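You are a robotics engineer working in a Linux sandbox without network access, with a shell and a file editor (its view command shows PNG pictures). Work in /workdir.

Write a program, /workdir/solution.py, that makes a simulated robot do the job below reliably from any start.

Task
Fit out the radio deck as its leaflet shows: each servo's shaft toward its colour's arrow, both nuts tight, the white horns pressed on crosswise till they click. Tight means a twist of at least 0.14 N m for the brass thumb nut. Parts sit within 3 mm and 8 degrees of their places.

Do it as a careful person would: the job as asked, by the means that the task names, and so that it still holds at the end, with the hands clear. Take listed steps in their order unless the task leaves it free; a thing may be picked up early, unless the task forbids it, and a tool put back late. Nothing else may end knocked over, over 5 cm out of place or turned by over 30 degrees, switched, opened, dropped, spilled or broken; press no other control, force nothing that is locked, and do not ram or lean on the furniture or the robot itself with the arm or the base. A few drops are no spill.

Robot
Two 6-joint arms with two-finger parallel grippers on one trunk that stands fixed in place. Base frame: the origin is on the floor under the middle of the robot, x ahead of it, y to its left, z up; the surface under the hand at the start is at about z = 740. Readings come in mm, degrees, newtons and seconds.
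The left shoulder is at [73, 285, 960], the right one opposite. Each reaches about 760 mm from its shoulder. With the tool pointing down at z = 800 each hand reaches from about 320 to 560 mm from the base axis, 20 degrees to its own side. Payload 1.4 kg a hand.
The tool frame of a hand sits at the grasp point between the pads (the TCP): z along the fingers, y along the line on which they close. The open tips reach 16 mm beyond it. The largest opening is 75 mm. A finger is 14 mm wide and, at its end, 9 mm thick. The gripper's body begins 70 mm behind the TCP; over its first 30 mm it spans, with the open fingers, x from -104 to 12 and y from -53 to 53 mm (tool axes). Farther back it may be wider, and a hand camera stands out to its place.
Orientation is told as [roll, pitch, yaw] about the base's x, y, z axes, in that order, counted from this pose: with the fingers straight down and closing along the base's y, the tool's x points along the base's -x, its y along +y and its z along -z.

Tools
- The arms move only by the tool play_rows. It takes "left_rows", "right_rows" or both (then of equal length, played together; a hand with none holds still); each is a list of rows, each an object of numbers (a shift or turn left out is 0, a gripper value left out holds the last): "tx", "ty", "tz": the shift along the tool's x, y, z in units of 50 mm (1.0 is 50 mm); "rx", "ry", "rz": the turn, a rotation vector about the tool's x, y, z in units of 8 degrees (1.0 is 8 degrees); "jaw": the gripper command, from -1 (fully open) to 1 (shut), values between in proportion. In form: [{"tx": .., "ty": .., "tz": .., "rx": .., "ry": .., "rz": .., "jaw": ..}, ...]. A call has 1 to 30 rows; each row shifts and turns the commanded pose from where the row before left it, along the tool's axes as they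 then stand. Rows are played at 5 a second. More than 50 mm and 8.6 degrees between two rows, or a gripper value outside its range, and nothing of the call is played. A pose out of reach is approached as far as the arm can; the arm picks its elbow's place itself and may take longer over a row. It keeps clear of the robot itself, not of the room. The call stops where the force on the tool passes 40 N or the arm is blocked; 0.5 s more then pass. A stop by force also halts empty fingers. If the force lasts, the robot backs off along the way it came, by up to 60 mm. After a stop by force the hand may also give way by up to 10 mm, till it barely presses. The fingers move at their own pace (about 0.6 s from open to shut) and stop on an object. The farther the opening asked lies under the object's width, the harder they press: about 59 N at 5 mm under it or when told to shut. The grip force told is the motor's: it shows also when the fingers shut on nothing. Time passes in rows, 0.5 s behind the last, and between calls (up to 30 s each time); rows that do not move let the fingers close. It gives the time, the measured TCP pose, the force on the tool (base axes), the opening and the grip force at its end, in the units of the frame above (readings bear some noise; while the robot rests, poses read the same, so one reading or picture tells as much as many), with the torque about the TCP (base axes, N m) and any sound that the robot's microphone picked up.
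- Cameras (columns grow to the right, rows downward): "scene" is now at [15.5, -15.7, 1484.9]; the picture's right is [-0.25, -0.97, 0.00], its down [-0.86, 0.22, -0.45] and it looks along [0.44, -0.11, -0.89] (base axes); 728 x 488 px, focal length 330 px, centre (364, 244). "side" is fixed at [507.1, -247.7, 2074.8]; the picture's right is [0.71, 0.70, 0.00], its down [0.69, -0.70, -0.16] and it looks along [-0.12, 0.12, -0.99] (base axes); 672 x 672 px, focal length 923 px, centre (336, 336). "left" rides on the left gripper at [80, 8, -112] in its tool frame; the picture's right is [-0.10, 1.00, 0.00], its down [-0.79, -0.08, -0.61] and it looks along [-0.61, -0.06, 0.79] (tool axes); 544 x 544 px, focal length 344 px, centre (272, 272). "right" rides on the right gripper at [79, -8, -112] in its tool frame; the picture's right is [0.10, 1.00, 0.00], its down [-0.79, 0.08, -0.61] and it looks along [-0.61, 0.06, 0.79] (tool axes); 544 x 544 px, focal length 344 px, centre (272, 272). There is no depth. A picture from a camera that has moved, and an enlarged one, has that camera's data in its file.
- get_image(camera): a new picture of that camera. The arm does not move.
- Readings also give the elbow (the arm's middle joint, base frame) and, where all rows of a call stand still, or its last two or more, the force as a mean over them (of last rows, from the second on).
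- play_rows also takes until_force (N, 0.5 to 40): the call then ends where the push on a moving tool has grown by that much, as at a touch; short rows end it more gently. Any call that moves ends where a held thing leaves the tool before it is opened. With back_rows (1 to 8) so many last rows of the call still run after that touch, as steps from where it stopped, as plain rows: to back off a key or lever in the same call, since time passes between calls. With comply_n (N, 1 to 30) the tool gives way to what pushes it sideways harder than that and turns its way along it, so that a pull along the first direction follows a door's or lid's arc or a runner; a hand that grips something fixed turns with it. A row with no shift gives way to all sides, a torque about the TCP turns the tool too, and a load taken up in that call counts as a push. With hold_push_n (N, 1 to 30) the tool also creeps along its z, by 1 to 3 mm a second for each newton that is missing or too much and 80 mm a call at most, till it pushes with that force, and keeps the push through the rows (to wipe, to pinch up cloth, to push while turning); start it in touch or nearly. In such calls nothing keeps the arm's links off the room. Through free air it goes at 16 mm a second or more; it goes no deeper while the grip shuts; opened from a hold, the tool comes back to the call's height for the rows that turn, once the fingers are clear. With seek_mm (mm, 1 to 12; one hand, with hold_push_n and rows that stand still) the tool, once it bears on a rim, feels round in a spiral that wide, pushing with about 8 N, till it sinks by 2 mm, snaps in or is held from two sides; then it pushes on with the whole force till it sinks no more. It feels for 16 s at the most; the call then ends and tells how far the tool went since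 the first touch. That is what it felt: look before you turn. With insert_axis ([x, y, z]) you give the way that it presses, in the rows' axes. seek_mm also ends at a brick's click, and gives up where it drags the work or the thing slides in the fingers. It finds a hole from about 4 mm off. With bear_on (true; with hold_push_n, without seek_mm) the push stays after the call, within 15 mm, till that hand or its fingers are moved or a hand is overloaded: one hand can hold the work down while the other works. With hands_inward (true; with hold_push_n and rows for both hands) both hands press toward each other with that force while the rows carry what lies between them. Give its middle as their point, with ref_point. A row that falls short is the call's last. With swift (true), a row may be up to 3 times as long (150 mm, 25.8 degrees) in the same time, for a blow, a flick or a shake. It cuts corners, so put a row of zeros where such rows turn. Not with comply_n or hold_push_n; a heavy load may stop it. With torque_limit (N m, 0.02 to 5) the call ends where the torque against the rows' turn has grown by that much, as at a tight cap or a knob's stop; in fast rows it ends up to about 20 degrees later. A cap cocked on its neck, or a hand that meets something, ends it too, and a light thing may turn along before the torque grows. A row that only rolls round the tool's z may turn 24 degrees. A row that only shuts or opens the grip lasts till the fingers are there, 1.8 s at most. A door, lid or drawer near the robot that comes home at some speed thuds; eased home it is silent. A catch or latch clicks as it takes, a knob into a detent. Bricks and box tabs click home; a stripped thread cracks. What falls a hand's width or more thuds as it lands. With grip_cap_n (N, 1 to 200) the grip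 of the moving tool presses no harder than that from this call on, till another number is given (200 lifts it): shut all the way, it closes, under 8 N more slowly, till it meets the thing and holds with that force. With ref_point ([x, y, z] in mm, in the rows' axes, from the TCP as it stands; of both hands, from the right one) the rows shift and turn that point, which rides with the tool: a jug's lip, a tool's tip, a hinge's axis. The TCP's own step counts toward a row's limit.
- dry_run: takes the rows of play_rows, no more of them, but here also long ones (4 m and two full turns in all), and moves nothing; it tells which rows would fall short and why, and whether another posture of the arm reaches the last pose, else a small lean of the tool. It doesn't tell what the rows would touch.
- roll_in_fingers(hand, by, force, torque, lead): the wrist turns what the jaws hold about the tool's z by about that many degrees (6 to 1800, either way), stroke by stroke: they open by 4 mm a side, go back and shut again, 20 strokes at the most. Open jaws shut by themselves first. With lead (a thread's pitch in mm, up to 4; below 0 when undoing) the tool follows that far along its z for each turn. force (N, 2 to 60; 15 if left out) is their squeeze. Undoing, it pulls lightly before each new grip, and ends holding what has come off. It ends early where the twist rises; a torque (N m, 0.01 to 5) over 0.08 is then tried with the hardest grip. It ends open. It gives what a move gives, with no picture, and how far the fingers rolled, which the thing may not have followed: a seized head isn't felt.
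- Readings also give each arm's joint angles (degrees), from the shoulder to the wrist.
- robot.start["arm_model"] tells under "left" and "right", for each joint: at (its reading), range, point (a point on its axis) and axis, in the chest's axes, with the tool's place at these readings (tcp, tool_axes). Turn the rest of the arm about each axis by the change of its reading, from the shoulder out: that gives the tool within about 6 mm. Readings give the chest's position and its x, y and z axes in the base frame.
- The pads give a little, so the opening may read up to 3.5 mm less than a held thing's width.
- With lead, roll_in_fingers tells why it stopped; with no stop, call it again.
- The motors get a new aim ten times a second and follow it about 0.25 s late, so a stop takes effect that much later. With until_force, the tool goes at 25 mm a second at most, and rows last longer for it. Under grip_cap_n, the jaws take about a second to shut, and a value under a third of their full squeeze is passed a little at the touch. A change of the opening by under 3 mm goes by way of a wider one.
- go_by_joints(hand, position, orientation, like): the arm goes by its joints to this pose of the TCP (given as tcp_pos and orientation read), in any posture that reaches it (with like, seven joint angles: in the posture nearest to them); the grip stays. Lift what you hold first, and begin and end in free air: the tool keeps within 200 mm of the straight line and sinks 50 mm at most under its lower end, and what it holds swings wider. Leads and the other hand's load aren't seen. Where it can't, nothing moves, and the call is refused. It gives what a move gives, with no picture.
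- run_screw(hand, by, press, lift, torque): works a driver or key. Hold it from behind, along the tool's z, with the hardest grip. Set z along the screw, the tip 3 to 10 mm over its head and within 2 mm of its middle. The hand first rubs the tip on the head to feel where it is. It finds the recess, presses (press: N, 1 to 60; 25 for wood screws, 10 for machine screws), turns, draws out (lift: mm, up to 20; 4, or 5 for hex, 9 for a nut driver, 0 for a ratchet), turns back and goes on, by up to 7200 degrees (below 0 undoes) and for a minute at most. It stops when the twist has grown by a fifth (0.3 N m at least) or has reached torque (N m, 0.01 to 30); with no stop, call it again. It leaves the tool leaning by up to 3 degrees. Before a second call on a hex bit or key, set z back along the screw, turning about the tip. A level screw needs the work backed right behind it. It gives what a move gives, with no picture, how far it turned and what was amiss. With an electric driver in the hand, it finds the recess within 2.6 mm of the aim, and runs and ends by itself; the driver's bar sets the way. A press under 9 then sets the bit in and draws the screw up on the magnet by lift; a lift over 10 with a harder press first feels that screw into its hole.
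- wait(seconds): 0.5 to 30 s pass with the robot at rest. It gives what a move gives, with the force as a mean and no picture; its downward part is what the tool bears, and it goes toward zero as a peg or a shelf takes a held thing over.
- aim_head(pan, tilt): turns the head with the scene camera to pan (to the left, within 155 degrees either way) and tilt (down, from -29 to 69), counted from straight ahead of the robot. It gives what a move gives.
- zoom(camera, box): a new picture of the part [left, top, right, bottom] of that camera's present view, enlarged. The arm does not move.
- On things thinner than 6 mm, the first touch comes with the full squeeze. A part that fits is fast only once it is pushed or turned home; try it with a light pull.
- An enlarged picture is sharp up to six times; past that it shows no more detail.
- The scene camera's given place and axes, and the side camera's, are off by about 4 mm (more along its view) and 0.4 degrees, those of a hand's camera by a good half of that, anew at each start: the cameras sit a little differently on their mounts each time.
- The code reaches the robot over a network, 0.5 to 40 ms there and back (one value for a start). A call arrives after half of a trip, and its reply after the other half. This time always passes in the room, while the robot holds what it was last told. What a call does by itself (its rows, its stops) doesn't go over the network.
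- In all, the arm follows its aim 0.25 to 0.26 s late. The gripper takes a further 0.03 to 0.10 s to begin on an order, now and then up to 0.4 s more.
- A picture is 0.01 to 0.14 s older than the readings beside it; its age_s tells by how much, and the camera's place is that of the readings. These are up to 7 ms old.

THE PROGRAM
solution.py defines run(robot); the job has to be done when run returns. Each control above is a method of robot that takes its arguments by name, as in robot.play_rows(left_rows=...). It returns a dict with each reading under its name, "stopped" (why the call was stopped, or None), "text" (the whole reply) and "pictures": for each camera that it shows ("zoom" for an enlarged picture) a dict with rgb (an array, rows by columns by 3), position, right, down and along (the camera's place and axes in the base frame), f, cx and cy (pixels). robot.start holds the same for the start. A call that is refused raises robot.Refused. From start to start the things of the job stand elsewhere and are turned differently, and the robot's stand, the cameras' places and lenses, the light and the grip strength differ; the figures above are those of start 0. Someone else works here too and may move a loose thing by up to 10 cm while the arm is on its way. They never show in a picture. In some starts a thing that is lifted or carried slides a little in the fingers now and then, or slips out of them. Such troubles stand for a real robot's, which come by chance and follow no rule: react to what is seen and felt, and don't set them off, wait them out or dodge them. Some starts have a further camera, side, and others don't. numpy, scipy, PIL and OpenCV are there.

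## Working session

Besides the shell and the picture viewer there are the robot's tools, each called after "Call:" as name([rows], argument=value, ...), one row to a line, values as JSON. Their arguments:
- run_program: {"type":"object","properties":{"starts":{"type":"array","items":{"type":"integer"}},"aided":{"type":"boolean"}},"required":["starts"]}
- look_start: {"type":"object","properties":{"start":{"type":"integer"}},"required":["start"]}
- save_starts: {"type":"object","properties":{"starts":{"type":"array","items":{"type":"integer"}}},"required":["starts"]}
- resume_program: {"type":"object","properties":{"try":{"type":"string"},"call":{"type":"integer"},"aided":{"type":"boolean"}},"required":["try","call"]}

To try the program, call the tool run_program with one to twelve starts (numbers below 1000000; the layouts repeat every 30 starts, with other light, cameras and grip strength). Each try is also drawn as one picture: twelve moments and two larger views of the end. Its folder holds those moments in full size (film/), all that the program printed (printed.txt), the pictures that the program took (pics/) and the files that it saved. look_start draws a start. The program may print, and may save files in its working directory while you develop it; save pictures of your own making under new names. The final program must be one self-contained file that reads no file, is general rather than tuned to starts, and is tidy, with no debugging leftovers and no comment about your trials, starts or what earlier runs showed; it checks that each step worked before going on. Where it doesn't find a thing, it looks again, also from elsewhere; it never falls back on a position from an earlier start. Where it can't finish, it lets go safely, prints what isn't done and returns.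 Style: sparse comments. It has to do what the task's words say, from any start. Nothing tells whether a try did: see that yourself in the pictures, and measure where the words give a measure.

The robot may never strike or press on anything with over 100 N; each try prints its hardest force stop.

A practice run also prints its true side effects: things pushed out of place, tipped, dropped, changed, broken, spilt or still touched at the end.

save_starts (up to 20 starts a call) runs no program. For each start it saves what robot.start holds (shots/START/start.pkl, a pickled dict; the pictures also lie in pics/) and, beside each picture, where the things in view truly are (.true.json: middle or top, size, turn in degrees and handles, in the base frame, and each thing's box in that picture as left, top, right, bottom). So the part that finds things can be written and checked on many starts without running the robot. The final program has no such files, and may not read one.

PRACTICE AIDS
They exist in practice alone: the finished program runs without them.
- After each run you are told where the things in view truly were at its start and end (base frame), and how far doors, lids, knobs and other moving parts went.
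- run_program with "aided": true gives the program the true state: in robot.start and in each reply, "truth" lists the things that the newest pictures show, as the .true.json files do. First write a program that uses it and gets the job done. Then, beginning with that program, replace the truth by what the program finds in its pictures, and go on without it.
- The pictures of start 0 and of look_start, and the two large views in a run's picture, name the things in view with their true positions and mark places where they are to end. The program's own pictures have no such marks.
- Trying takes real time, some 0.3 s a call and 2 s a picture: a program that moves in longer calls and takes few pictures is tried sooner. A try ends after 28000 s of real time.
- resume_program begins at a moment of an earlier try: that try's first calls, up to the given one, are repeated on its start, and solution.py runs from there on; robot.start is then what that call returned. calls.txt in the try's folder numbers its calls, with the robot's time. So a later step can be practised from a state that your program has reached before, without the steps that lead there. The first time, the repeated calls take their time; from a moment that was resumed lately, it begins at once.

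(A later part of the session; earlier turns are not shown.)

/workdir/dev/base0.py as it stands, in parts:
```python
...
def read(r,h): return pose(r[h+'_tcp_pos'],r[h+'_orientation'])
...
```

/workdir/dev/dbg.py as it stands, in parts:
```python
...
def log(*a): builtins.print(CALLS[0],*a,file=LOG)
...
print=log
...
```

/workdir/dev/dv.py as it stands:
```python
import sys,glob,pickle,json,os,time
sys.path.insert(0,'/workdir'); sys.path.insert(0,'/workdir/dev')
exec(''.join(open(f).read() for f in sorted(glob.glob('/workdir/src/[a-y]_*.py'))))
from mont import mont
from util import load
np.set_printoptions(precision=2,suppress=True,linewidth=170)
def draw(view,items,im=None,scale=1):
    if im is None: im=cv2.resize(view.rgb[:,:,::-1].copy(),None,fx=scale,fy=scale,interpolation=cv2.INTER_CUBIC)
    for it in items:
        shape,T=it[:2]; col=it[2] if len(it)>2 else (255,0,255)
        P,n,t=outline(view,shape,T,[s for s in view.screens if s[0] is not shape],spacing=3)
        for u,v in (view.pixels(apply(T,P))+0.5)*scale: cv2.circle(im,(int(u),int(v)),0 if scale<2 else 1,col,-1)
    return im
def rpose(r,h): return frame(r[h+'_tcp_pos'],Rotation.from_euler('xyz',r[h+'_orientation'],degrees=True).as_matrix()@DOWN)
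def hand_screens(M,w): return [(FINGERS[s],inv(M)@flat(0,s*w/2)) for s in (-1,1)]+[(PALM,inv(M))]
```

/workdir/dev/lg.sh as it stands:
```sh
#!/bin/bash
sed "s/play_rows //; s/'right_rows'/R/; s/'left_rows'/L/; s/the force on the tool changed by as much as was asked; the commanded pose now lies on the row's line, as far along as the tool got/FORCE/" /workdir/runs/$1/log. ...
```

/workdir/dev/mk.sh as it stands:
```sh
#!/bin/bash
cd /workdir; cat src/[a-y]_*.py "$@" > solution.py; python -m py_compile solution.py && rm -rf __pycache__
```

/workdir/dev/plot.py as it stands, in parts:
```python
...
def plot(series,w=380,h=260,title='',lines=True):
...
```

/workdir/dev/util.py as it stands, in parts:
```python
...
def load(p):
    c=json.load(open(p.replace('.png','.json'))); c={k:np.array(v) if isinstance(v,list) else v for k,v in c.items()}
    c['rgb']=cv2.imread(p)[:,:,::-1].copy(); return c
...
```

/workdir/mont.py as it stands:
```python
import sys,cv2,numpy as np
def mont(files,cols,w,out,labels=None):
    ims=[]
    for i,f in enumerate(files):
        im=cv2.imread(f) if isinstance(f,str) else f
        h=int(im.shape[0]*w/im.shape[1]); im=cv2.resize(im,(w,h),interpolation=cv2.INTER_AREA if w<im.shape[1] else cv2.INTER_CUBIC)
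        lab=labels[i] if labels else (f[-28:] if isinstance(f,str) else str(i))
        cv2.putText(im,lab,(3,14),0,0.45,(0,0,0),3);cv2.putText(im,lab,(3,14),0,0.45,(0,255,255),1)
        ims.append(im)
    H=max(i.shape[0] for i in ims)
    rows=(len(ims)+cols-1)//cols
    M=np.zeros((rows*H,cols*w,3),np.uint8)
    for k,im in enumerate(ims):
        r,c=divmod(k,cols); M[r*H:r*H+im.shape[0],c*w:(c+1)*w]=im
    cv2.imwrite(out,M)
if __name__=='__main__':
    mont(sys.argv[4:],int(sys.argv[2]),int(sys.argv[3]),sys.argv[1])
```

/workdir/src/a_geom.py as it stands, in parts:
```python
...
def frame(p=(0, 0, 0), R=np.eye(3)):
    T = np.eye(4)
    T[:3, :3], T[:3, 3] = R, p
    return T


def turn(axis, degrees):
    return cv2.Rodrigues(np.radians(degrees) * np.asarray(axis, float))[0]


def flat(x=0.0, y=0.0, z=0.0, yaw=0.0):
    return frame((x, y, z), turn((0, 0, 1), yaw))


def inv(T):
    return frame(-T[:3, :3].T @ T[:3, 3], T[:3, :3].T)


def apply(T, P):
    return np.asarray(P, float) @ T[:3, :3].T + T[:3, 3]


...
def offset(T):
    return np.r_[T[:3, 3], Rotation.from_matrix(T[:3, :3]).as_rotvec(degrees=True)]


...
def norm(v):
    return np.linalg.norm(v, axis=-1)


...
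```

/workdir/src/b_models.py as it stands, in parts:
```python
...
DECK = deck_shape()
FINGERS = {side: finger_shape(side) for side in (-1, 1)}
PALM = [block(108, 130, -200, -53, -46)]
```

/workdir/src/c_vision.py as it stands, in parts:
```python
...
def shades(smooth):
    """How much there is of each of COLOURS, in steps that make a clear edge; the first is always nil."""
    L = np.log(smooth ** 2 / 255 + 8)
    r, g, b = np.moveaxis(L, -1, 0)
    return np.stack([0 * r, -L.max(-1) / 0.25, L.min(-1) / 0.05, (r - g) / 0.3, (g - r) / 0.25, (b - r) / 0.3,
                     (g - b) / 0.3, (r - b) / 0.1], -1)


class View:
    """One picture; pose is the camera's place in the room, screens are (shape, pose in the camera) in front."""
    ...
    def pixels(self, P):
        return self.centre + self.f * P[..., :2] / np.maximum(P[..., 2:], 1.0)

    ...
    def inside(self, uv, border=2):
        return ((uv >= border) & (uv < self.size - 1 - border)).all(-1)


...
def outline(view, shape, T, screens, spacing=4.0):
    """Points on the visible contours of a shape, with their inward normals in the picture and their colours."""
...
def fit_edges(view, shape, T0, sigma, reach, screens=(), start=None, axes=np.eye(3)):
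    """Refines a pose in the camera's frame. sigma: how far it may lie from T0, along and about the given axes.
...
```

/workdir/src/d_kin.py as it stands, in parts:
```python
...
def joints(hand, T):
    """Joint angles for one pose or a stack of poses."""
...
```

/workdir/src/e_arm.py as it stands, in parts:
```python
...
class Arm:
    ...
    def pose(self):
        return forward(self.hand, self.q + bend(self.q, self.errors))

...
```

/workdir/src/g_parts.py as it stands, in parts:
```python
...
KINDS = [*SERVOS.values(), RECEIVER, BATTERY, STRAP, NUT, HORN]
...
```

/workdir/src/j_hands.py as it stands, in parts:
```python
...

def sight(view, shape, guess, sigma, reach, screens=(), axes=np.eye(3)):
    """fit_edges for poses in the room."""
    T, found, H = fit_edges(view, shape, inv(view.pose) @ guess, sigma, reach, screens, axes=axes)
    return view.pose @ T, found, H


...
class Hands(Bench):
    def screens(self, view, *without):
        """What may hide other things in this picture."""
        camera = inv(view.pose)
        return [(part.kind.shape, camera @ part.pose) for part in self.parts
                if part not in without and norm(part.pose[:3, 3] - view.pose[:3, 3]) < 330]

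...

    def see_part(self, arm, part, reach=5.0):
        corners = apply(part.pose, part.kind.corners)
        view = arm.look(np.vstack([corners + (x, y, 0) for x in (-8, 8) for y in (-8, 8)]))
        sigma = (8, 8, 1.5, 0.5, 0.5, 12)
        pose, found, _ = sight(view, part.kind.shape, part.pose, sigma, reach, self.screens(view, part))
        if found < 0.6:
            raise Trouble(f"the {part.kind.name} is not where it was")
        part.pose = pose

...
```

```bash
cd /workdir; dev/lg.sh 014_start9; echo; dev/lg.sh 014_start39; ls runs/014_start9/dbg runs/014_start39/dbg
```

```text
0 ==== green servo 0.2968123989072157 20 0
4   sight deck 0.96 [-3.2 -0.2  0.2  0.5  0.7  1.9]
6   sight deck 0.98 [ 3.4  1.4  1.   1.4 -0.4  0.1]
8   sight deck 0.93 [ 1.5 -0.2 -2.   0.3  0.3 -0.1]
10   sight deck 0.98 [-2.9 -0.  -1.2  0.1  0.3 -0.2]
12   sight deck 0.99 [-1.2  3.5  0.5  0.8 -0.   0.4]
14   sight green servo 0.86 [ 3.6 -4.1 -0.1  0.1 -0.2  0.5]
20 grip 18.5 [-1.6  0.4 -0.7 -0.1 -0.1 -0.1]
22   sight green servo 0.99 [ 0.2  1.7  0.3 -0.1 -0.3 -0.2]
22 held [ 0.2  1.7  0.3 -0.1 -0.3 -0.2]
24   sight green servo 0.95 [-0.  -0.1 -0.1 -0.1  0.   0.1]
24   sight deck 1.00 [ 0.7  0.5 -0.6  0.3 -0.1  0. ]
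24 miss [ 0.  -1.3  5.4 -0.5  0.1  0.4]
29   sight green servo 0.94 [ 0.   0.2  0.1  0.1 -0.  -0. ]
29   sight deck 1.00 [ 0.5  0.5 -0.4  0.4 -0.2 -0. ]
29 miss [ 0.3  0.8 -0.4  0.2 -0.  -0. ]
31   sight green servo 0.95 [ 0.  -0.2 -0.  -0.3 -0.  -0. ]
31   sight deck 1.00 [ 0.4 -0.1 -0.4  0.2 -0.1 -0.1]
31 miss [ 0.5  0.3 -0.4 -0.1 -0.1 -0. ]
32 rel [ 0.7 -0.2 23.8 -0.3 -0.2 -0. ] [ 0.3 -0.5  2.3]
33     {R: 3, 'hold_push_n': 10, 'seek_mm': 3} [283.7, -167.0, 802.0] [-0.5, 1.7, -8.1] F [-3.8, -0.8, 9.1] T [-0.13, -0.3, 0.12] w 18.5 57.7 the right tool went since the first touch: [0.4, 0.0, 0.2]
33 rel [ 0.7 -1.  -0.3  0.4 -0.3 -0.1]
34 rel [ 0.5 -1.1 -0.4  0.4 -0.3  0.1] [-1.7  0.8 11.1]
37   sight deck 0.99 [ 0.1  0.5 -0.3  0.3 -0.1  0. ]
37   sight green servo 0.94 [-0.7 -0.4  0.  -0.9  1.2 -0.3]
37 final [-0.7 -0.4  0.  -0.9  1.2 -0.3]
37 ==== yellow servo 0.2359780996452079 20 0
39   sight yellow servo 0.55 [ 3.9  1.7  0.2 -0.2 -0.1  0.9]

0 ==== green servo 0.2968123989072157 20 0
4   sight deck 0.96 [-3.6  1.1 -0.   0.8  0.9  2.1]
6   sight deck 0.98 [ 0.7  1.5  0.4  1.4  0.2 -0.3]
8   sight deck 0.85 [-1.2 -1.5  0.1 -0.1  0.2 -0.6]
10   sight deck 0.97 [-2.6  0.2 -0.6  0.3  0.1 -0.3]
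12   sight deck 0.99 [-0.1  2.6  0.2  0.7 -0.2  0.4]
14   sight green servo 0.14 [ 2.4  0.1  0.8  0.1  0.2 -5. ]
runs/014_start39/dbg:
003.jpg
004.jpg
006.jpg
008.jpg
010.jpg
012.jpg
014.jpg
r003.png
r004.png
r006.png
r008.png
r010.png
r012.png
r014.png

runs/014_start9/dbg:
003.jpg
004.jpg
006.jpg
008.jpg
010.jpg
012.jpg
014.jpg
022.jpg
024.jpg
029.jpg
031.jpg
037.jpg
039.jpg
r003.png
r004.png
r006.png
r008.png
r010.png
r012.png
r014.png
r022.png
r024.png
r029.png
r031.png
r037.png
r039.png
```

```bash
cd /workdir; python mont.py tmp/m.png 3 500 runs/014_start9/dbg/014.jpg runs/014_start9/dbg/039.jpg runs/014_start39/dbg/014.jpg
```

```text
(no output)
```

View /workdir/tmp/m.png

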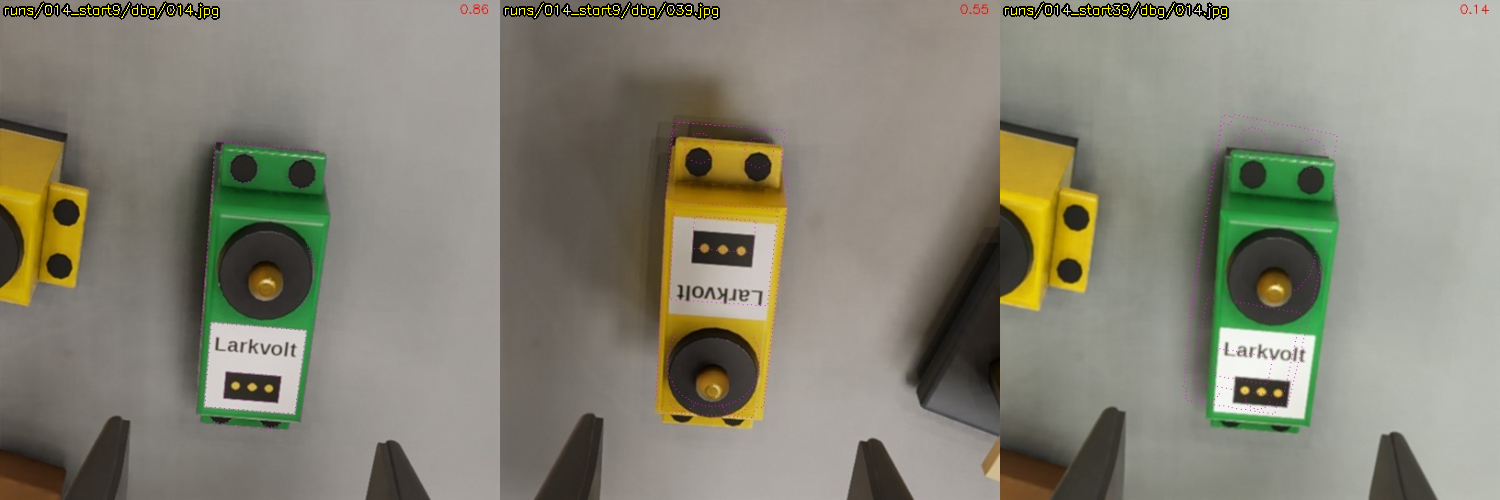

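```bash
cd /workdir; ls shots/0 shots/0/pics; python mont.py tmp/m.png 6 320 $(for i in $(seq 0 29); do ls shots/$i/pics/*right.png; done)
```

```text
shots/0:
pics
start.pkl

shots/0/pics:
000_left.json
000_left.png
000_left.true.json
000_right.json
000_right.png
000_right.true.json
000_scene.json
000_scene.png
000_scene.true.json
000_side.json
000_side.png
000_side.true.json
```

View /workdir/tmp/m.png

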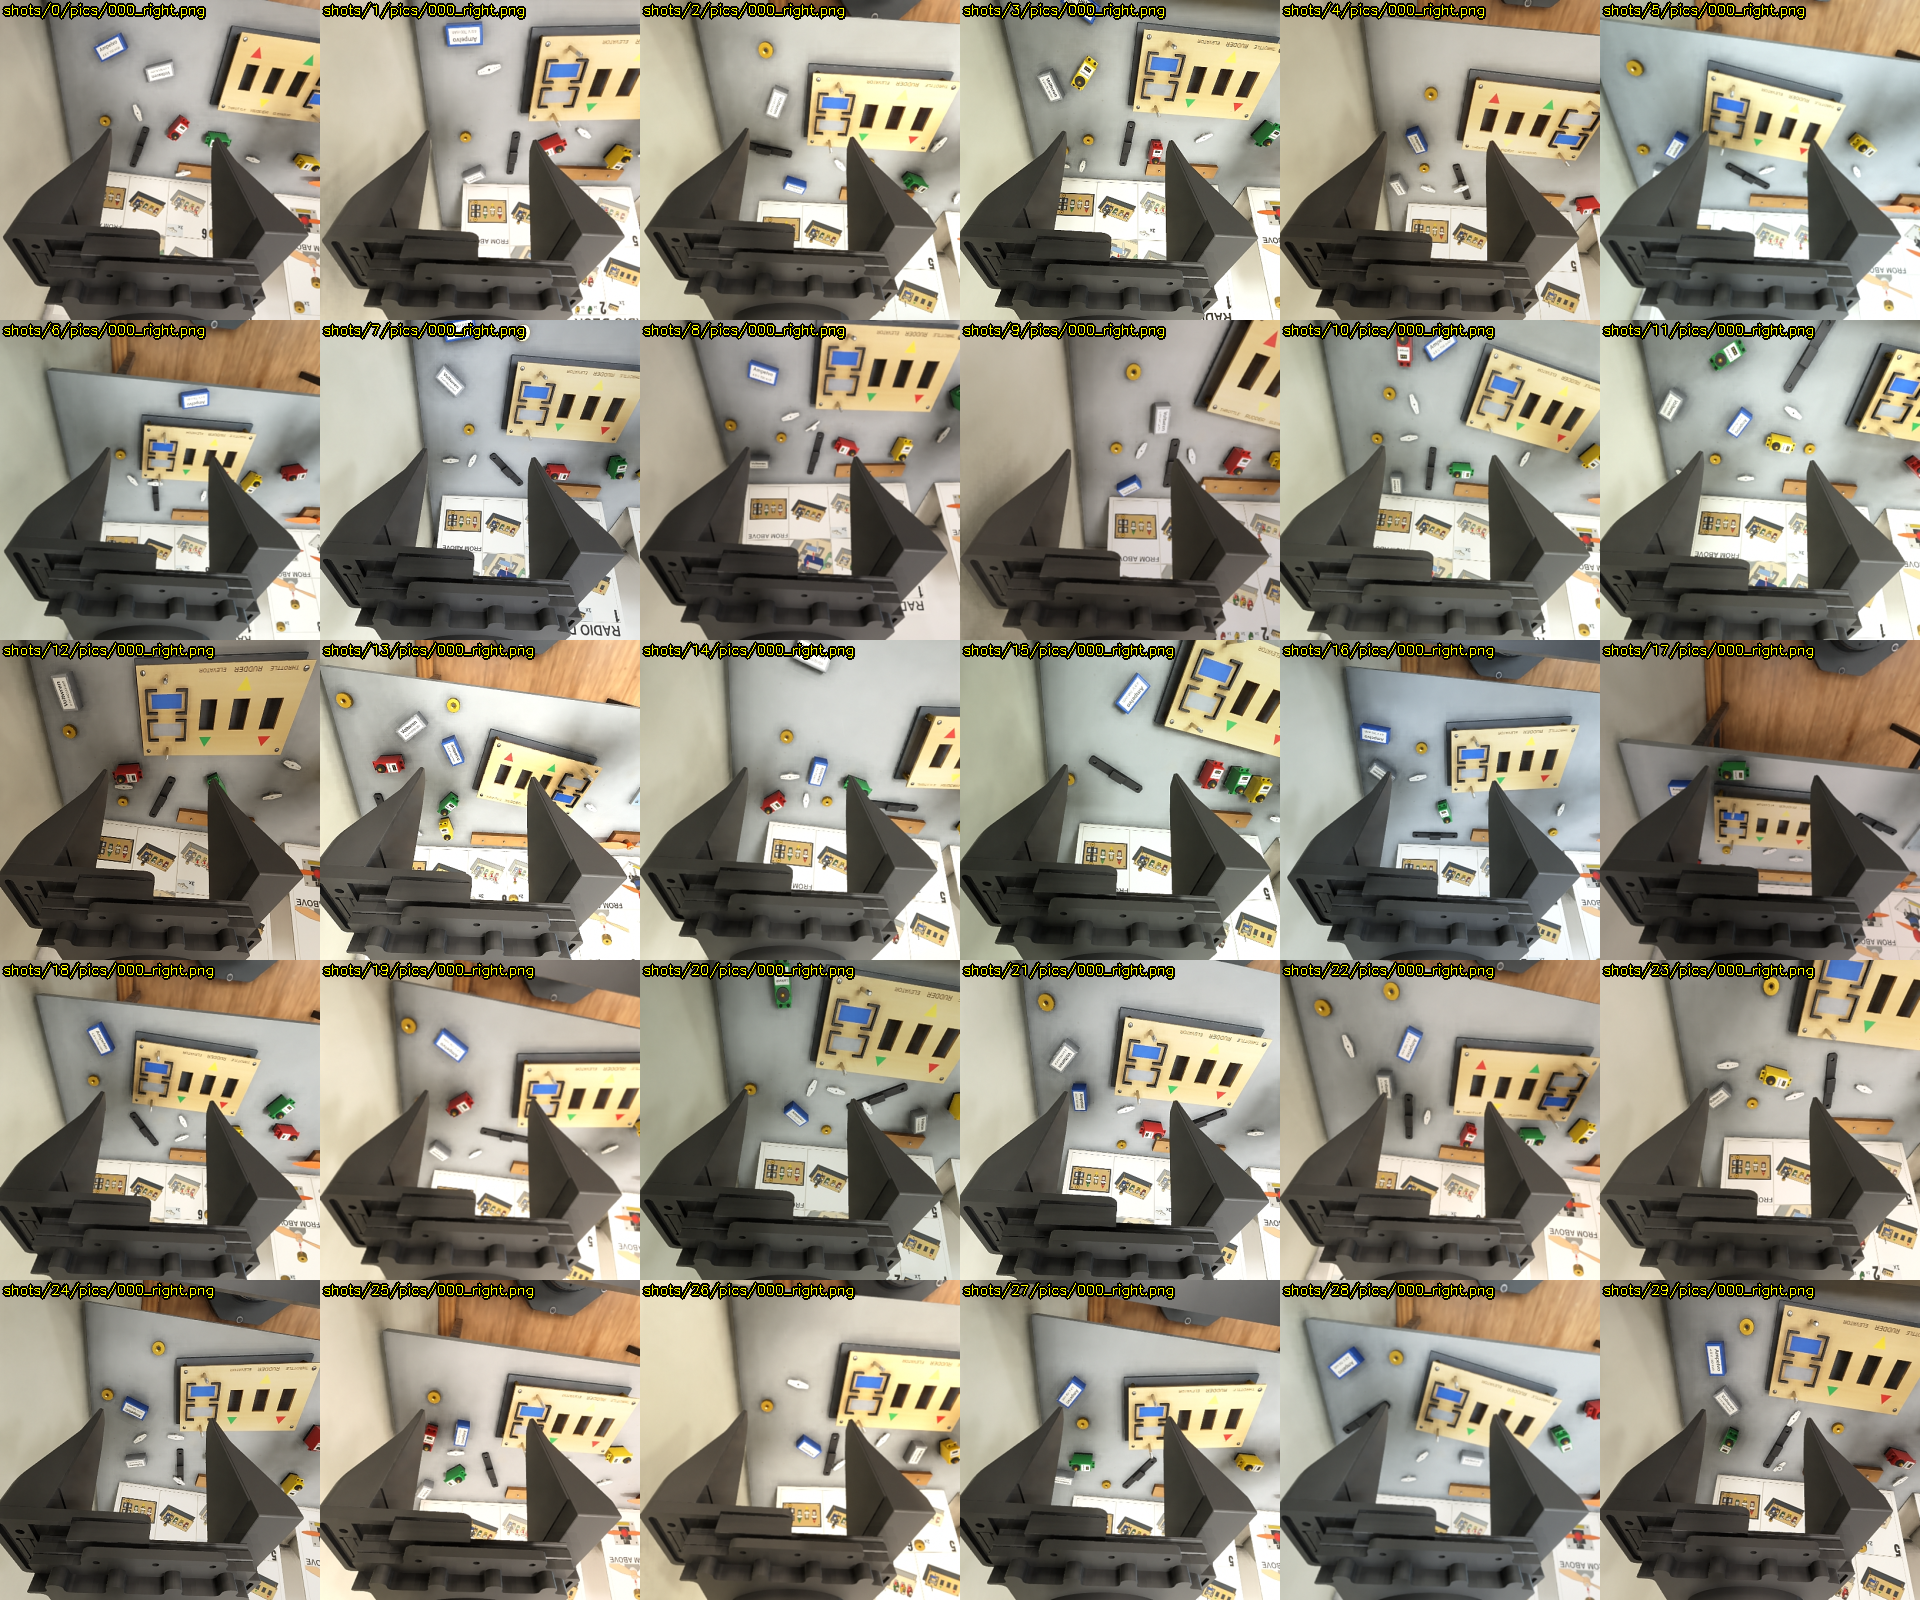

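```bash
cd /workdir; cat >> src/c_vision.py <<'EOF'


def search(view, shape, T0, shift, spin, screens=(), axes=np.eye(3), keep=3):
    """Likely poses in the camera's frame, slid along the first two axes and turned about the third."""
    radius = max(norm(solid.points).max() for solid in shape)
    cell = max(0.8, radius / 60, shift / 25, T0[2, 3] / view.f)
    k = min(1.0, T0[2, 3] / view.f / cell)
    small = cv2.GaussianBlur(cv2.resize(view.smooth, None, fx=k, fy=k, interpolation=cv2.INTER_AREA), (0, 0), 0.9)
    gy, gx = np.gradient(small, axis=(0, 1))
    tensor = np.stack([gx * gx, 2 * gx * gy, gy * gy]).sum(-1)
    slopes = np.gradient(shades(small), axis=(1, 0))
    slides = 1.3 * cell * np.arange(-int(shift / cell / 1.3), int(shift / cell / 1.3) + 1)
    slides = np.stack(np.meshgrid(slides, slides), -1).reshape(-1, 2) @ axes[:, :2].T
    turns = int(spin * radius / cell / 130 + 0.5)
    tried = []
    for angle in np.linspace(-spin, spin, 2 * turns + 1) if turns else [0]:
        T = T0 @ frame(R=turn(axes[:, 2], angle))
        P, normal, colours = outline(view, shape, T, [], 2.5 * max(1.0, len(shape) / 6) / k)
        Q = apply(T, P) + (slides @ T0[:3, :3].T)[:, None]
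        uv = view.pixels(Q)
        u, v = np.moveaxis(np.clip((uv + 0.5) * k, 0, np.array(small.shape[1::-1]) - 1).astype(int), -1, 0)
        xx, xy, yy = tensor[:, v, u]
        nx, ny = normal.T
        across = xx * nx * nx + xy * nx * ny + yy * ny * ny
        fits = np.clip(6 * (slopes[0][v, u, colours] * nx + slopes[1][v, u, colours] * ny) + (colours == 0), 0, 1)
        score = (view.inside(uv) * fits * across ** 2 / ((xx + yy + 3.0 ** 2) * (xx + yy + 1e-6))).sum(1) / (len(P) + 5)
        tried += [(score[i], T0 @ frame(slides[i], turn(axes[:, 2], angle))) for i in np.argsort(-score)[:12]]
    best = []
    for score, T in sorted(tried, key=lambda way: -way[0]):
        apart = [offset(inv(other) @ T) for _, other in best]
        if all(norm(d[:3]) + np.radians(norm(d[3:])) * radius / 2 > 4 * cell for d in apart):
            best.append((score, T))
        if len(best) == keep or score < 0.75 * best[0][0]:
            break
    return [T for _, T in best]
EOF
cat > dev/replay.py <<'EOF'
from dv import *
SHAPES={'deck':DECK,'palm':PALM,'f-1':FINGERS[-1],'f1':FINGERS[1],**{k.name:k.shape for k in KINDS}}
def sights(run):
    f=open(f'/workdir/runs/{run}/sights.pkl','rb')
    while True:
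        try: call,pose,fl,c,scr,name,guess,sigma,reach,scr2,a,k,T,found=pickle.load(f)
        except EOFError: return
        rgb=cv2.imread(f'/workdir/runs/{run}/dbg/r{call:03d}.png')[:,:,::-1]
        v=View(dict(rgb=rgb,f=fl,cx=c[0]+.5,cy=c[1]+.5,right=pose[:3,0],down=pose[:3,1],along=pose[:3,2],position=pose[:3,3]),pose,[(SHAPES[n],P) for n,P in scr])
        yield dict(call=call,view=v,name=name,shape=SHAPES.get(name),guess=guess,sigma=sigma,reach=reach,screens=[(SHAPES[n],P) for n,P in scr2],a=a,k=k,T=T,found=found)
EOF
cat > dev/t16.py <<'EOF'
from replay import *
rng=np.random.default_rng(0)
for run in ('014_start9','014_start39'):
  for s in sights(run):
    if s['call'] in (14,39):
      v=s['view']
      for j in range(4):
        G=s['guess']@flat(*rng.normal(0,3,2),0,rng.normal(0,5)); T0=inv(v.pose)@G
        t=time.time(); C=search(v,s['shape'],T0,14,15); t1=time.time()-t
        R=[fit_edges(v,s['shape'],T0,s['sigma'],1.5,s['screens'],start=c) for c in C]
        print(run,s['call'],'%.2f'%t1,[('%.2f'%f,offset(inv(s['guess'])@v.pose@T).round(1)) for T,f,H in R])
EOF
cd dev; python t16.py
```

```text
014_start9 14 0.26 [('0.86', array([ 3.6, -4.1, -0.1,  0.1, -0.2,  0.5]))]
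014_start9 14 0.24 [('0.85', array([ 3.6, -4.1, -0.1,  0.1, -0.2,  0.5])), ('0.86', array([ 3.6, -4.1, -0.1,  0.1, -0.1,  0.5]))]
014_start9 14 0.25 [('0.86', array([ 3.6, -4.1, -0.1,  0.1, -0.2,  0.5]))]
014_start9 14 0.23 [('0.86', array([ 3.6, -4.1, -0.1,  0.1, -0.2,  0.5]))]
014_start9 39 0.26 [('0.93', array([ 3.8,  4. ,  0.2, -0.5,  0. ,  0.9]))]
014_start9 39 0.25 [('0.92', array([ 3.8,  4. ,  0.2, -0.5,  0. ,  0.9])), ('0.92', array([ 3.8,  4. ,  0.2, -0.5,  0. ,  0.9]))]
014_start9 39 0.25 [('0.92', array([ 3.8,  3.9,  0.3, -0.6,  0. ,  0.9])), ('0.85', array([ 3.7,  4. ,  0.2, -0.6,  0.2,  1. ]))]
014_start9 39 0.25 [('0.92', array([ 3.8,  3.9,  0.3, -0.5, -0. ,  0.9]))]
014_start39 14 0.23 [('0.88', array([ 5.4, -5. ,  0.5, -0. , -0.2,  0.3]))]
014_start39 14 0.23 [('0.88', array([ 5.4, -5. ,  0.5, -0. , -0.2,  0.3]))]
014_start39 14 0.23 [('0.88', array([ 5.4, -5. ,  0.5, -0. , -0.2,  0.3]))]
014_start39 14 0.22 [('0.88', array([ 5.4, -5. ,  0.5, -0. , -0.2,  0.3]))]
```

```bash
cd /workdir; python - <<'EOF'
p='src/j_hands.py'; s=open(p).read()
s=s.replace('''def sight(view, shape, guess, sigma, reach, screens=(), axes=np.eye(3)):
    """fit_edges for poses in the room."""
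    T, found, H = fit_edges(view, shape, inv(view.pose) @ guess, sigma, reach, screens, axes=axes)
    return view.pose @ T, found, H
''','''def sight(view, shape, guess, sigma, reach, screens=(), axes=np.eye(3), spin=None):
    """Finds a shape within reach (mm) of a pose in the room, and with spin (degrees) also turned that far."""
    T0 = inv(view.pose) @ guess
    if spin is None:
        fits = [fit_edges(view, shape, T0, sigma, reach, screens, axes=axes)]
    else:
        fits = [fit_edges(view, shape, T, sigma, 1.5, screens, axes=axes) for T in search(view, shape, T0, reach, spin, axes)]
    T, found, H = max(fits, key=lambda fit: fit[1])
    return view.pose @ T, found, H
''')
s=s.replace("def see_part(self, arm, part, reach=5.0):","def see_part(self, arm, part, reach=14.0):")
s=s.replace("sigma, reach, self.screens(view, part))","sigma, reach, self.screens(view, part), spin=min(15, part.kind.period / 2))")
open(p,'w').write(s)
p='src/c_vision.py'; s=open(p).read()
s=s.replace("def search(view, shape, T0, shift, spin, screens=(), axes=np.eye(3), keep=3):","def search(view, shape, T0, shift, spin, axes=np.eye(3), keep=3):")
open(p,'w').write(s)
EOF
dev/mk.sh dev/dbg.py dev/known.py dev/e7.py
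```

```text
(no output)
```

Call:
run_program(starts=[9,39])

```text
start 9: the program crashed; ended at 97 s after 78 calls; force stops 0; side effects: none; picture: runs/015_start9/film.png
truly, at the start (base frame, mm): plywood deck middle [278.0, -178.0, 781.0], turned 80.0 degrees; red servo middle [417.0, -194.0, 763.0], turned -99.0 degrees; yellow servo middle [410.0, -103.0, 763.0], turned 7.0 degrees; green servo middle [406.0, -43.0, 763.0], turned 105.0 degrees; blue radio battery middle [496.0, -390.0, 752.0], turned -53.0 degrees; grey receiver middle [347.0, -350.0, 752.0], turned 5.0 degrees; black clamp strap middle [445.0, -310.0, 747.0], turned -87.0 degrees; white servo horn middle [419.0, -275.0, 745.0], turned 25.0 degrees; white servo horn middle [412.0, -374.0, 745.0], turned -20.0 degrees; white servo horn middle [497.0, -234.0, 757.0], turned 11.0 degrees; brass thumb nut middle [410.0, -421.0, 745.0], turned -117.0 degrees; brass thumb nut middle [281.0, -402.0, 745.0], turned -43.0 degrees; red nose cone middle [300.0, 190.0, 871.0], turned -90.0 degrees; broken black propeller middle [300.0, 200.0, 843.0], turned -90.0 degrees; horn holder middle [490.0, -150.0, 748.0], turned -90.0 degrees; orange propeller middle [465.0, 180.0, 771.0], turned -90.0 degrees
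truly, at the end (base frame, mm): plywood deck middle [278.0, -178.0, 781.0], turned 80.0 degrees; red servo middle [266.0, -249.0, 781.0], turned 80.0 degrees; yellow servo middle [273.0, -208.0, 781.0], turned -100.0 degrees; green servo middle [281.0, -166.0, 781.0], turned 80.0 degrees; blue radio battery middle [496.0, -390.0, 752.0], turned -53.0 degrees; grey receiver middle [347.0, -350.0, 752.0], turned 5.0 degrees; black clamp strap middle [445.0, -310.0, 747.0], turned -87.0 degrees; white servo horn middle [419.0, -275.0, 745.0], turned 25.0 degrees; white servo horn middle [412.0, -374.0, 745.0], turned -20.0 degrees; white servo horn middle [497.0, -234.0, 757.0], turned 11.0 degrees; brass thumb nut middle [410.0, -421.0, 745.0], turned -117.0 degrees; brass thumb nut middle [281.0, -402.0, 745.0], turned -43.0 degrees; horn holder middle [490.0, -150.0, 748.0], turned -90.0 degrees; red nose cone middle [300.0, 190.0, 871.0], turned -90.0 degrees; broken black propeller middle [300.0, 200.0, 843.0], turned -90.0 degrees; radio deck leaflet middle [634.0, -220.0, 873.0], turned -90.0 degrees
Traceback (most recent call last):
  File "solution.py", line 1044, in run
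    v=arm.look(); D=B.see_deck(arm,v); part.pose=sight(v,part.kind.shape,D@g,(2,2,3,2,2,2),4)[0]; log('final',offset(inv(D@g)@part.pose))
                    ~~~~~~~~~~^^^^^^^
  File "solution.py", line 886, in see_deck
    raise Trouble("the deck is not where it was")
<run_path>.Trouble: the deck is not where it was

start 39: the program crashed; ended at 158 s after 128 calls; force stops 0; side effects: none; picture: runs/015_start39/film.png
truly, at the start (base frame, mm): plywood deck middle [278.0, -178.0, 781.0], turned 80.0 degrees; red servo middle [417.0, -194.0, 763.0], turned -99.0 degrees; yellow servo middle [410.0, -103.0, 763.0], turned 7.0 degrees; green servo middle [406.0, -42.0, 763.0], turned 105.0 degrees; blue radio battery middle [496.0, -390.0, 752.0], turned -53.0 degrees; grey receiver middle [347.0, -350.0, 752.0], turned 5.0 degrees; black clamp strap middle [445.0, -310.0, 747.0], turned -87.0 degrees; white servo horn middle [420.0, -275.0, 745.0], turned 25.0 degrees; white servo horn middle [412.0, -374.0, 745.0], turned -20.0 degrees; white servo horn middle [497.0, -234.0, 757.0], turned 11.0 degrees; brass thumb nut middle [410.0, -421.0, 745.0], turned -117.0 degrees; brass thumb nut middle [281.0, -402.0, 745.0], turned -43.0 degrees; red nose cone middle [300.0, 190.0, 871.0], turned -90.0 degrees; broken black propeller middle [300.0, 200.0, 843.0], turned -90.0 degrees; orange propeller middle [465.0, 180.0, 771.0], turned -90.0 degrees; propeller holder middle [465.0, 180.0, 759.0], turned -90.0 degrees
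truly, at the end (base frame, mm): plywood deck middle [278.0, -178.0, 781.0], turned 80.0 degrees; red servo middle [266.0, -250.0, 781.0], turned 80.0 degrees; yellow servo middle [269.0, -206.0, 796.0], turned -100.0 degrees; green servo middle [280.0, -167.0, 781.0], turned 80.0 degrees; blue radio battery middle [447.0, -417.0, 752.0], turned -56.0 degrees; grey receiver middle [271.0, -108.0, 796.0], turned -100.0 degrees; black clamp strap middle [445.0, -310.0, 747.0], turned -87.0 degrees; white servo horn middle [420.0, -275.0, 745.0], turned 25.0 degrees; white servo horn middle [412.0, -374.0, 745.0], turned -20.0 degrees; white servo horn middle [497.0, -234.0, 757.0], turned 11.0 degrees; brass thumb nut middle [410.0, -421.0, 745.0], turned -117.0 degrees; brass thumb nut middle [281.0, -402.0, 745.0], turned -43.0 degrees; radio deck leaflet middle [634.0, -220.0, 873.0], turned -90.0 degrees; horn holder middle [490.0, -150.0, 748.0], turned -90.0 degrees; red nose cone middle [300.0, 190.0, 871.0], turned -90.0 degrees; broken black propeller middle [300.0, 200.0, 843.0], turned -90.0 degrees
Traceback (most recent call last):
  File "solution.py", line 1036, in run
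    arm,part,g=fetch(B,kind,g)
               ~~~~~^^^^^^^^^^
  File "solution.py", line 1029, in fetch
    B.take(arm,part,grasp,opening); return arm,part,g
    ~~~~~~^^^^^^^^^^^^^^^^^^^^^^^^
  File "solution.py", line 939, in take
    self.see_held(arm, arm.look(apply(arm.pose @ arm.held, part.kind.corners)), first=True)
    ~~~~~~~~~~~~~^^^^^^^^^^^^^^^^^^^^^^^^^^^^^^^^^^^^^^^^^^^^^^^^^^^^^^^^^^^^^^^^^^^^^^^^^^
  File "solution.py", line 923, in see_held
    raise Trouble(f"the {part.kind.name} is not in the fingers as it was")
<run_path>.Trouble: the battery is not in the fingers as it was
```

```bash
cd /workdir; dev/lg.sh 015_start9 260 | tail -n +22; echo; dev/lg.sh 015_start39 260 | tail -n +6 | grep -v "sight deck"
```

```text
35 ==== yellow servo 0.23753502070038782 20 0
37   sight yellow servo 0.92 [ 3.8  4.4  0.4 -0.6 -0.1  0.8]
43 grip 18.5 [-0.1  0.4  0.5  0.1  0.1 -0.1]
45   sight yellow servo 0.95 [-0.4  0.6  0.8  0.8  0.7 -0.2]
45 held [-0.4  0.6  0.8  0.8  0.7 -0.2]
47   sight yellow servo 0.86 [ 0.  -0.   0.   0.1  0.   0.1]
47   sight deck 1.00 [-0.1 -0.4 -0.6  0.3 -0.  -0.1]
47 miss [-0.9  2.2  7.1  1.   0.2  0.1]
53   sight yellow servo 0.84 [-0.  -0.1  0.1 -0.1 -0.   0. ]
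53   sight deck 1.00 [ 0.1  0.3 -0.5  0.4 -0.   0.1]
53 miss [ 0.3  0.5 -0.7 -0.   0.  -0.1]
54 rel [ 0.1  0.4 21.5 -0.  -0.1 -0.1] [ 0.4 -0.2  0. ]
55 rel [-0.3  0.8 -0.  -0.   0.  -0.1] [-0.3 -0.2  5. ]
58   sight deck 0.99 [ 0.2  1.  -0.4  0.4  0.1  0.2]
58   sight yellow servo 0.81 [-0.6  0.3  0.2 -1.   1.5  0.2]
58 final [-0.6  0.3  0.2 -1.   1.5  0.2]
58 ==== red servo 2.1149175386348027 40 -5
60   sight red servo 0.99 [-2.5  3.2 -1.4 -0.7 -0.2  0.2]
66 grip 38.6 [ 0.7  0.6 -0.4 -0.2  0.2 -0. ]
68   sight red servo 0.97 [-0.  -0.  -0.1 -0.3 -0.4 -0. ]
68 held [-0.  -0.  -0.1 -0.3 -0.4 -0. ]
71   sight red servo 0.94 [ 0.2  0.   0.1  0.  -0.3  0.1]
71   sight deck 0.97 [ 1.1  0.7  0.2  0.4 -0.3  0.3]
71 miss [ 1.7 -0.2  4.5 -0.4 -0.5 -0.7]
73   sight red servo 0.89 [-0.1 -0.   0.1  0.   0.1  0.1]
73   sight deck 0.96 [ 0.4  0.1 -0.1  0.5 -0.3  0. ]
73 miss [ 0.5  0.4  0.8 -0.1 -0.2  0.3]
74 rel [ 0.5  0.5 19.3 -0.2 -0.2  0.3] [-0.4  0.8 -0.4]
75 rel [ 0.2 -0.5  0.1 -0.2 -0.1  0.3] [-0.6  0.5  3.4]
78   sight deck 0.70 [ 0.5  0.9 -0.1  0.2  0.1 -0. ]

14   sight green servo 0.86 [ 4.4 -4.6  0.5  0.1 -0.1  0.3]
20 grip 18.6 [ 0.4  0.   2.   0.1  0.3 -0.2]
22   sight green servo 0.99 [ 0.2 -0.6  2.7 -0.5 -0.4 -0.1]
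22 held [ 0.2 -0.6  2.7 -0.5 -0.4 -0.1]
24   sight green servo 0.96 [-0.  -0.1 -0.1 -0.1 -0.   0.1]
24 miss [ 1.7 -1.8  8.1 -1.1 -0.2  0.4]
26   sight green servo 0.95 [ 0.   0.   0.1 -0.1  0.  -0. ]
26 miss [-0.2  0.3 -0.4 -0.2 -0.1 -0.1]
27 rel [-0.6 -0.5 19.3 -0.3 -0.2 -0.2] [ 0.1  0.3 -0.1]
28 rel [ 0.2 -0.9  0.4 -0.2 -0.2 -0.2] [-0.3  0.6  4.6]
31   sight green servo 0.87 [ 0.2 -1.4 -0.3 -1.3 -1.3  0. ]
31 final [ 0.2 -1.4 -0.3 -1.3 -1.3  0. ]
31 ==== yellow servo 0.2375105324790218 20 0
33   sight yellow servo 0.88 [ 4.8  4.3  0.8 -0.8 -0.1  0.8]
38 grip 18.8 [ 0.7  0.1  0.4 -0.   0.1 -0.1]
40   sight yellow servo 0.92 [-0.2  1.3  0.5  0.8  0.2 -0.1]
40 held [-0.2  1.3  0.5  0.8  0.2 -0.1]
42   sight yellow servo 0.83 [ 0.  -0.   0.   0.1 -0.   0.1]
42 miss [-1.9  1.5  8.5  0.8 -0.1  0.5]
48   sight yellow servo 0.83 [ 0.  -0.   0.3  0.1 -0.  -0. ]
48 miss [-0.8  1.   0.6  0.1  0.2 -0.2]
54   sight yellow servo 0.89 [-0.  -0.6 -0.1 -0.9  0.  -0. ]
54 miss [ 0.5 -1.7 -0.2 -1.2 -0.1  0.1]
58   sight yellow servo 0.81 [-0.   0.3 -0.   0.4  0.  -0. ]
58 miss [ 0.8  0.3 -0.5  0.3  0.1 -0.2]
59 rel [-0.6  3.2 25.7  1.   0.4 -0.2] [-1.1  0.7  2.6]
60     {R: 3, 'hold_push_n': 10, 'seek_mm': 3} [275.9, -209.0, 826.8] [-0.2, 1.2, -7.7] F [-0.8, -0.2, 8.2] T [-0.08, -0.05, 0.02] w 18.8 58.4 the right tool went since the first touch: [0.7, -0.3, 0.0]
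60 rel [ 0.5  4.4 25.3  0.6  0.6  0.1]
61 rel [ 0.5 -3.5 17.  -1.7  0.9  0.1] [-3.1 -0.9 24.4]
64   sight yellow servo 0.45 [ 1.3 -0.7  2.9  5.1 -4.7  0.7]
64 final [ 1.3 -0.7  2.9  5.1 -4.7  0.7]
64 ==== red servo 2.1151852986893243 40 -5
66   sight red servo 0.99 [-2.9  4.2 -1.  -0.5  0.   0.2]
72 grip 38.5 [-0.2 -0.4  0.1  0.1  0.2  0. ]
74   sight red servo 0.97 [ 0.3  0.1  0.2 -0.1 -0.4 -0.1]
74 held [ 0.3  0.1  0.2 -0.1 -0.4 -0.1]
77   sight red servo 0.90 [ 0.2  0.   0.   0.  -0.4  0.1]
77 miss [ 1.4 -0.1  5.2 -0.6 -0.6 -0.5]
81   sight red servo 0.89 [-0.  0.  0.  0.  0.  0.]
81 miss [ 0.3 -0.5 -0.2 -0.1  0.   0.4]
82 rel [ 1.1 -1.1 20.9 -0.3 -0.1  0.4] [ 0.3 -0.1 -0.6]
83 rel [ 1.3 -0.8 -0.5 -0.2  0.   0.4] [-2.5 -0.1  6.4]
86   sight red servo 0.71 [ 0.5 -0.5 -0.9  0.  -0.6  0.7]
86 final [ 0.5 -0.5 -0.9  0.  -0.6  0.7]
86 ==== receiver 0.8822631589520038 48 0
88   sight receiver 0.99 [ 4.3  1.  -1.   0.  -0.1  0.2]
93 grip 46.4 [ 0.   0.1 -0.5  0.  -0.1  0. ]
95   sight receiver 1.00 [-0.1  1.2 -0.7  0.2  0.3  0. ]
95 held [-0.1  1.2 -0.7  0.2  0.3  0. ]
97   sight receiver 1.00 [ 0.  -0.3  0.6 -0.  -0.   0.1]
97 miss [ 0.6 -0.6  6.5  0.7 -0.1  0.3]
103   sight receiver 1.00 [ 0.  -0.1  0.1  0.1 -0.   0.1]
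103 miss [-0.9  0.3 -1.3 -0.   0.2  0. ]
109   sight receiver 1.00 [-0.  0. -0.  0. -0.  0.]
109 miss [ 0.1  0.8  0.7  0.2 -0.2 -0.1]
114   sight receiver 1.00 [ 0.  -0.1  0.  -0.1  0.  -0. ]
114 miss [-0.2 -0.4  0.3 -0.1  0.1  0. ]
115 rel [ 0.  -0.4  1.7 -0.   0.2 -0.1] [0.4 0.1 0.6]
116 rel [ 0.  -0.4  0.4 -0.1  0.3 -0.1] [0.4 0.6 4.1]
119   sight receiver 0.95 [ 0.  -0.5  0.8  1.1  0.4  0.2]
119 final [ 0.  -0.5  0.8  1.1  0.4  0.2]
119 ==== battery 2.446601820243274 48 15
121   sight battery 1.00 [ -1.  -11.4  -2.    0.3  -0.1  -0.6]
126 grip 0.2 [ 0.1  0.4  0.6 -0.2 -0.2  0.1]
128   sight battery 0.03 [-0.1 -1.  -1.4  0.2  0.  -0.2]
```

```bash
cd /workdir; cat dev/e5.py; ls runs/009_start2; cat dev/plot.py; head -c 1500 runs/015_start39/calls.txt
```

```text
def run(robot):
    R=Arm(robot,'right'); L=Arm(robot,'left'); log=[]
    L.go(pose([300,330,1000],[0,0,0]))
    T=pose([325,-190,850],[0,0,0]); R.go(T); R.go(T)
    def rec(tag,pic=False):
        p=robot.get_image(camera='right')['pictures']['right'] if pic else None
        log.append((tag,R.cmd.copy(),R.r,p))
    rec('s',True)
    for ax in range(4):
        for d in [1]*8+[-1]*16+[1]*8:
            T=T.copy()
            if ax<3: T[ax,3]+=d*1.0
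            else: T[:3,:3]=Rot.from_euler('z',d*0.5,degrees=True).as_matrix()@T[:3,:3]
            R.go(T); rec(ax,ax<3 and len(log)%2==0)
    for i in range(4):
        R.r=robot.wait(seconds=2); rec('w')
    rng=np.random.default_rng(0)
    for i in range(80):
        U=T.copy(); s=rng.choice([1,3,8]); U[:3,3]+=rng.normal(0,s,3).clip(-12,12); U[:3,:3]=Rot.from_rotvec(rng.normal(0,s/3,3),degrees=True).as_matrix()@U[:3,:3]
        R.go(U); rec('r')
    print(R.r['text'])
    pickle.dump(log,open('log.pkl','wb'))
calls.txt
film
film.png
log.pkl
pics
printed.txt
solution.py
import numpy as np,cv2
def plot(series,w=380,h=260,title='',lines=True):
    im=np.full((h,w,3),255,np.uint8); X=np.concatenate([np.asarray(s[0],float) for s in series]); Y=np.concatenate([np.asarray(s[1],float) for s in series])
    x0,x1,y0,y1=X.min(),X.max()+1e-9,Y.min(),Y.max()+1e-9; cols=[(200,0,0),(0,140,0),(0,0,220),(0,150,200),(160,0,160),(100,100,100)]
    f=lambda x,y:(int(20+(x-x0)/(x1-x0)*(w-30)),int(h-20-(y-y0)/(y1-y0)*(h-50)))
    if y0<0<y1: cv2.line(im,f(x0,0),f(x1,0),(200,200,200))
    if x0<0<x1: cv2.line(im,f(0,y0),f(0,y1),(200,200,200))
    for k,(x,y) in enumerate(series):
        p=[f(a,b) for a,b in zip(x,y)]
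        for i,q in enumerate(p):
            cv2.circle(im,q,2,cols[k%6],-1)
            if i and lines: cv2.line(im,p[i-1],q,cols[k%6],1)
    cv2.putText(im,'%s x %.2f..%.2f y %.2f..%.2f'%(title,x0,x1,y0,y1),(3,14),0,0.42,(0,0,0),1); return im
1 3.9 s play_rows
2 5.5 s play_rows
3 5.5 s zoom
4 5.6 s get_image
5 8.1 s play_rows
6 8.1 s get_image
7 10.5 s play_rows
8 10.5 s get_image
9 14.7 s play_rows
10 14.7 s get_image
11 16.6 s play_rows
12 16.7 s get_image
13 19.2 s play_rows
14 19.2 s zoom
15 20.2 s play_rows
16 21.8 s play_rows
17 22.5 s play_rows
18 23.2 s play_rows
19 23.9 s play_rows
20 24.8 s play_rows
21 26.1 s play_rows
22 26.1 s zoom
23 29.9 s play_rows
24 29.9 s zoom
25 30.8 s play_rows
26 30.8 s zoom
27 32.5 s play_rows
28 34.7 s play_rows
29 36.3 s play_rows
30 37.6 s play_rows
31 37.6 s get_image
32 42.7 s play_rows
33 42.7 s zoom
34 44.1 s play_rows
35 45.6 s play_rows
36 46.3 s play_rows
37 47.0 s play_rows
38 47.9 s play_rows
39 49.0 s play_rows
40 49.1 s zoom
41 54.2 s play_rows
42 54.2 s zoom
43 55.1 s play_rows
44 55.8 s play_rows
45 56.5 s play_rows
46 57.2 s play_rows
47 57.9 s play_rows
48 58.0 s zoom
49 58.9 s play_rows
50 59.6 s play_rows
51 60.4 s play_rows
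52 61.1 s play_rows
53 61.8 s play_rows
54 61.8 s zoom
55 62.7 s play_rows
56 63.5 s play_rows
57 64.2 s play_rows
58 64.2 s zoom
59 65.9 s play_rows
60 82.8 s play_rows
61 85.3 s play_rows
62 86.6 s play_rows
63 87.9 s play_rows
64 87.9 s get_image
65 92.1 s play_rows
66 92.1 s zoom
67 93.4 s play_rows
68 94.9 s play_rows
69 95.6 s play_rows
70 96.3 s play_rows
71 97.0 s play_rows
72 98.0 s play_rows
73 99.1 s play_rows
74 99.1 s zoom
75 106.0 s play_rows
76 107.1 s play_rows
77 107.1 s zoom
78 107.9 s play_rows
79 108.7 s play_rows
```

```bash
cd /workdir/dev; cat > t17.py <<'EOF'
from dv import *
from plot import plot
ims=[]
for run in ('009_start2','009_start32'):
    L=pickle.load(open(f'/workdir/runs/{run}/log.pkl','rb'))
    C=np.array([joints('right',l[1]) for l in L]); R=np.array([joints('right',rpose(l[2],'right')) for l in L])
    n=np.arange(len(L))
    ims.append(np.vstack([np.hstack([plot([(n[:134],C[:134,j]),(n[:134],R[:134,j])],620,220,'J%d'%(j+1)) for j in js]) for js in ((0,1,2),(3,4,5))]))
    d=np.diff(R,axis=0)[133:]; lag=(C-R)[134:]
    ims.append(np.hstack([plot([(d[:,j],lag[:,j])],310,220,'J%d'%(j+1),False) for j in range(6)]))
cv2.imwrite('/workdir/tmp/m.png',np.vstack(ims))
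EOF
python t17.py
```

```text
(no output)
```

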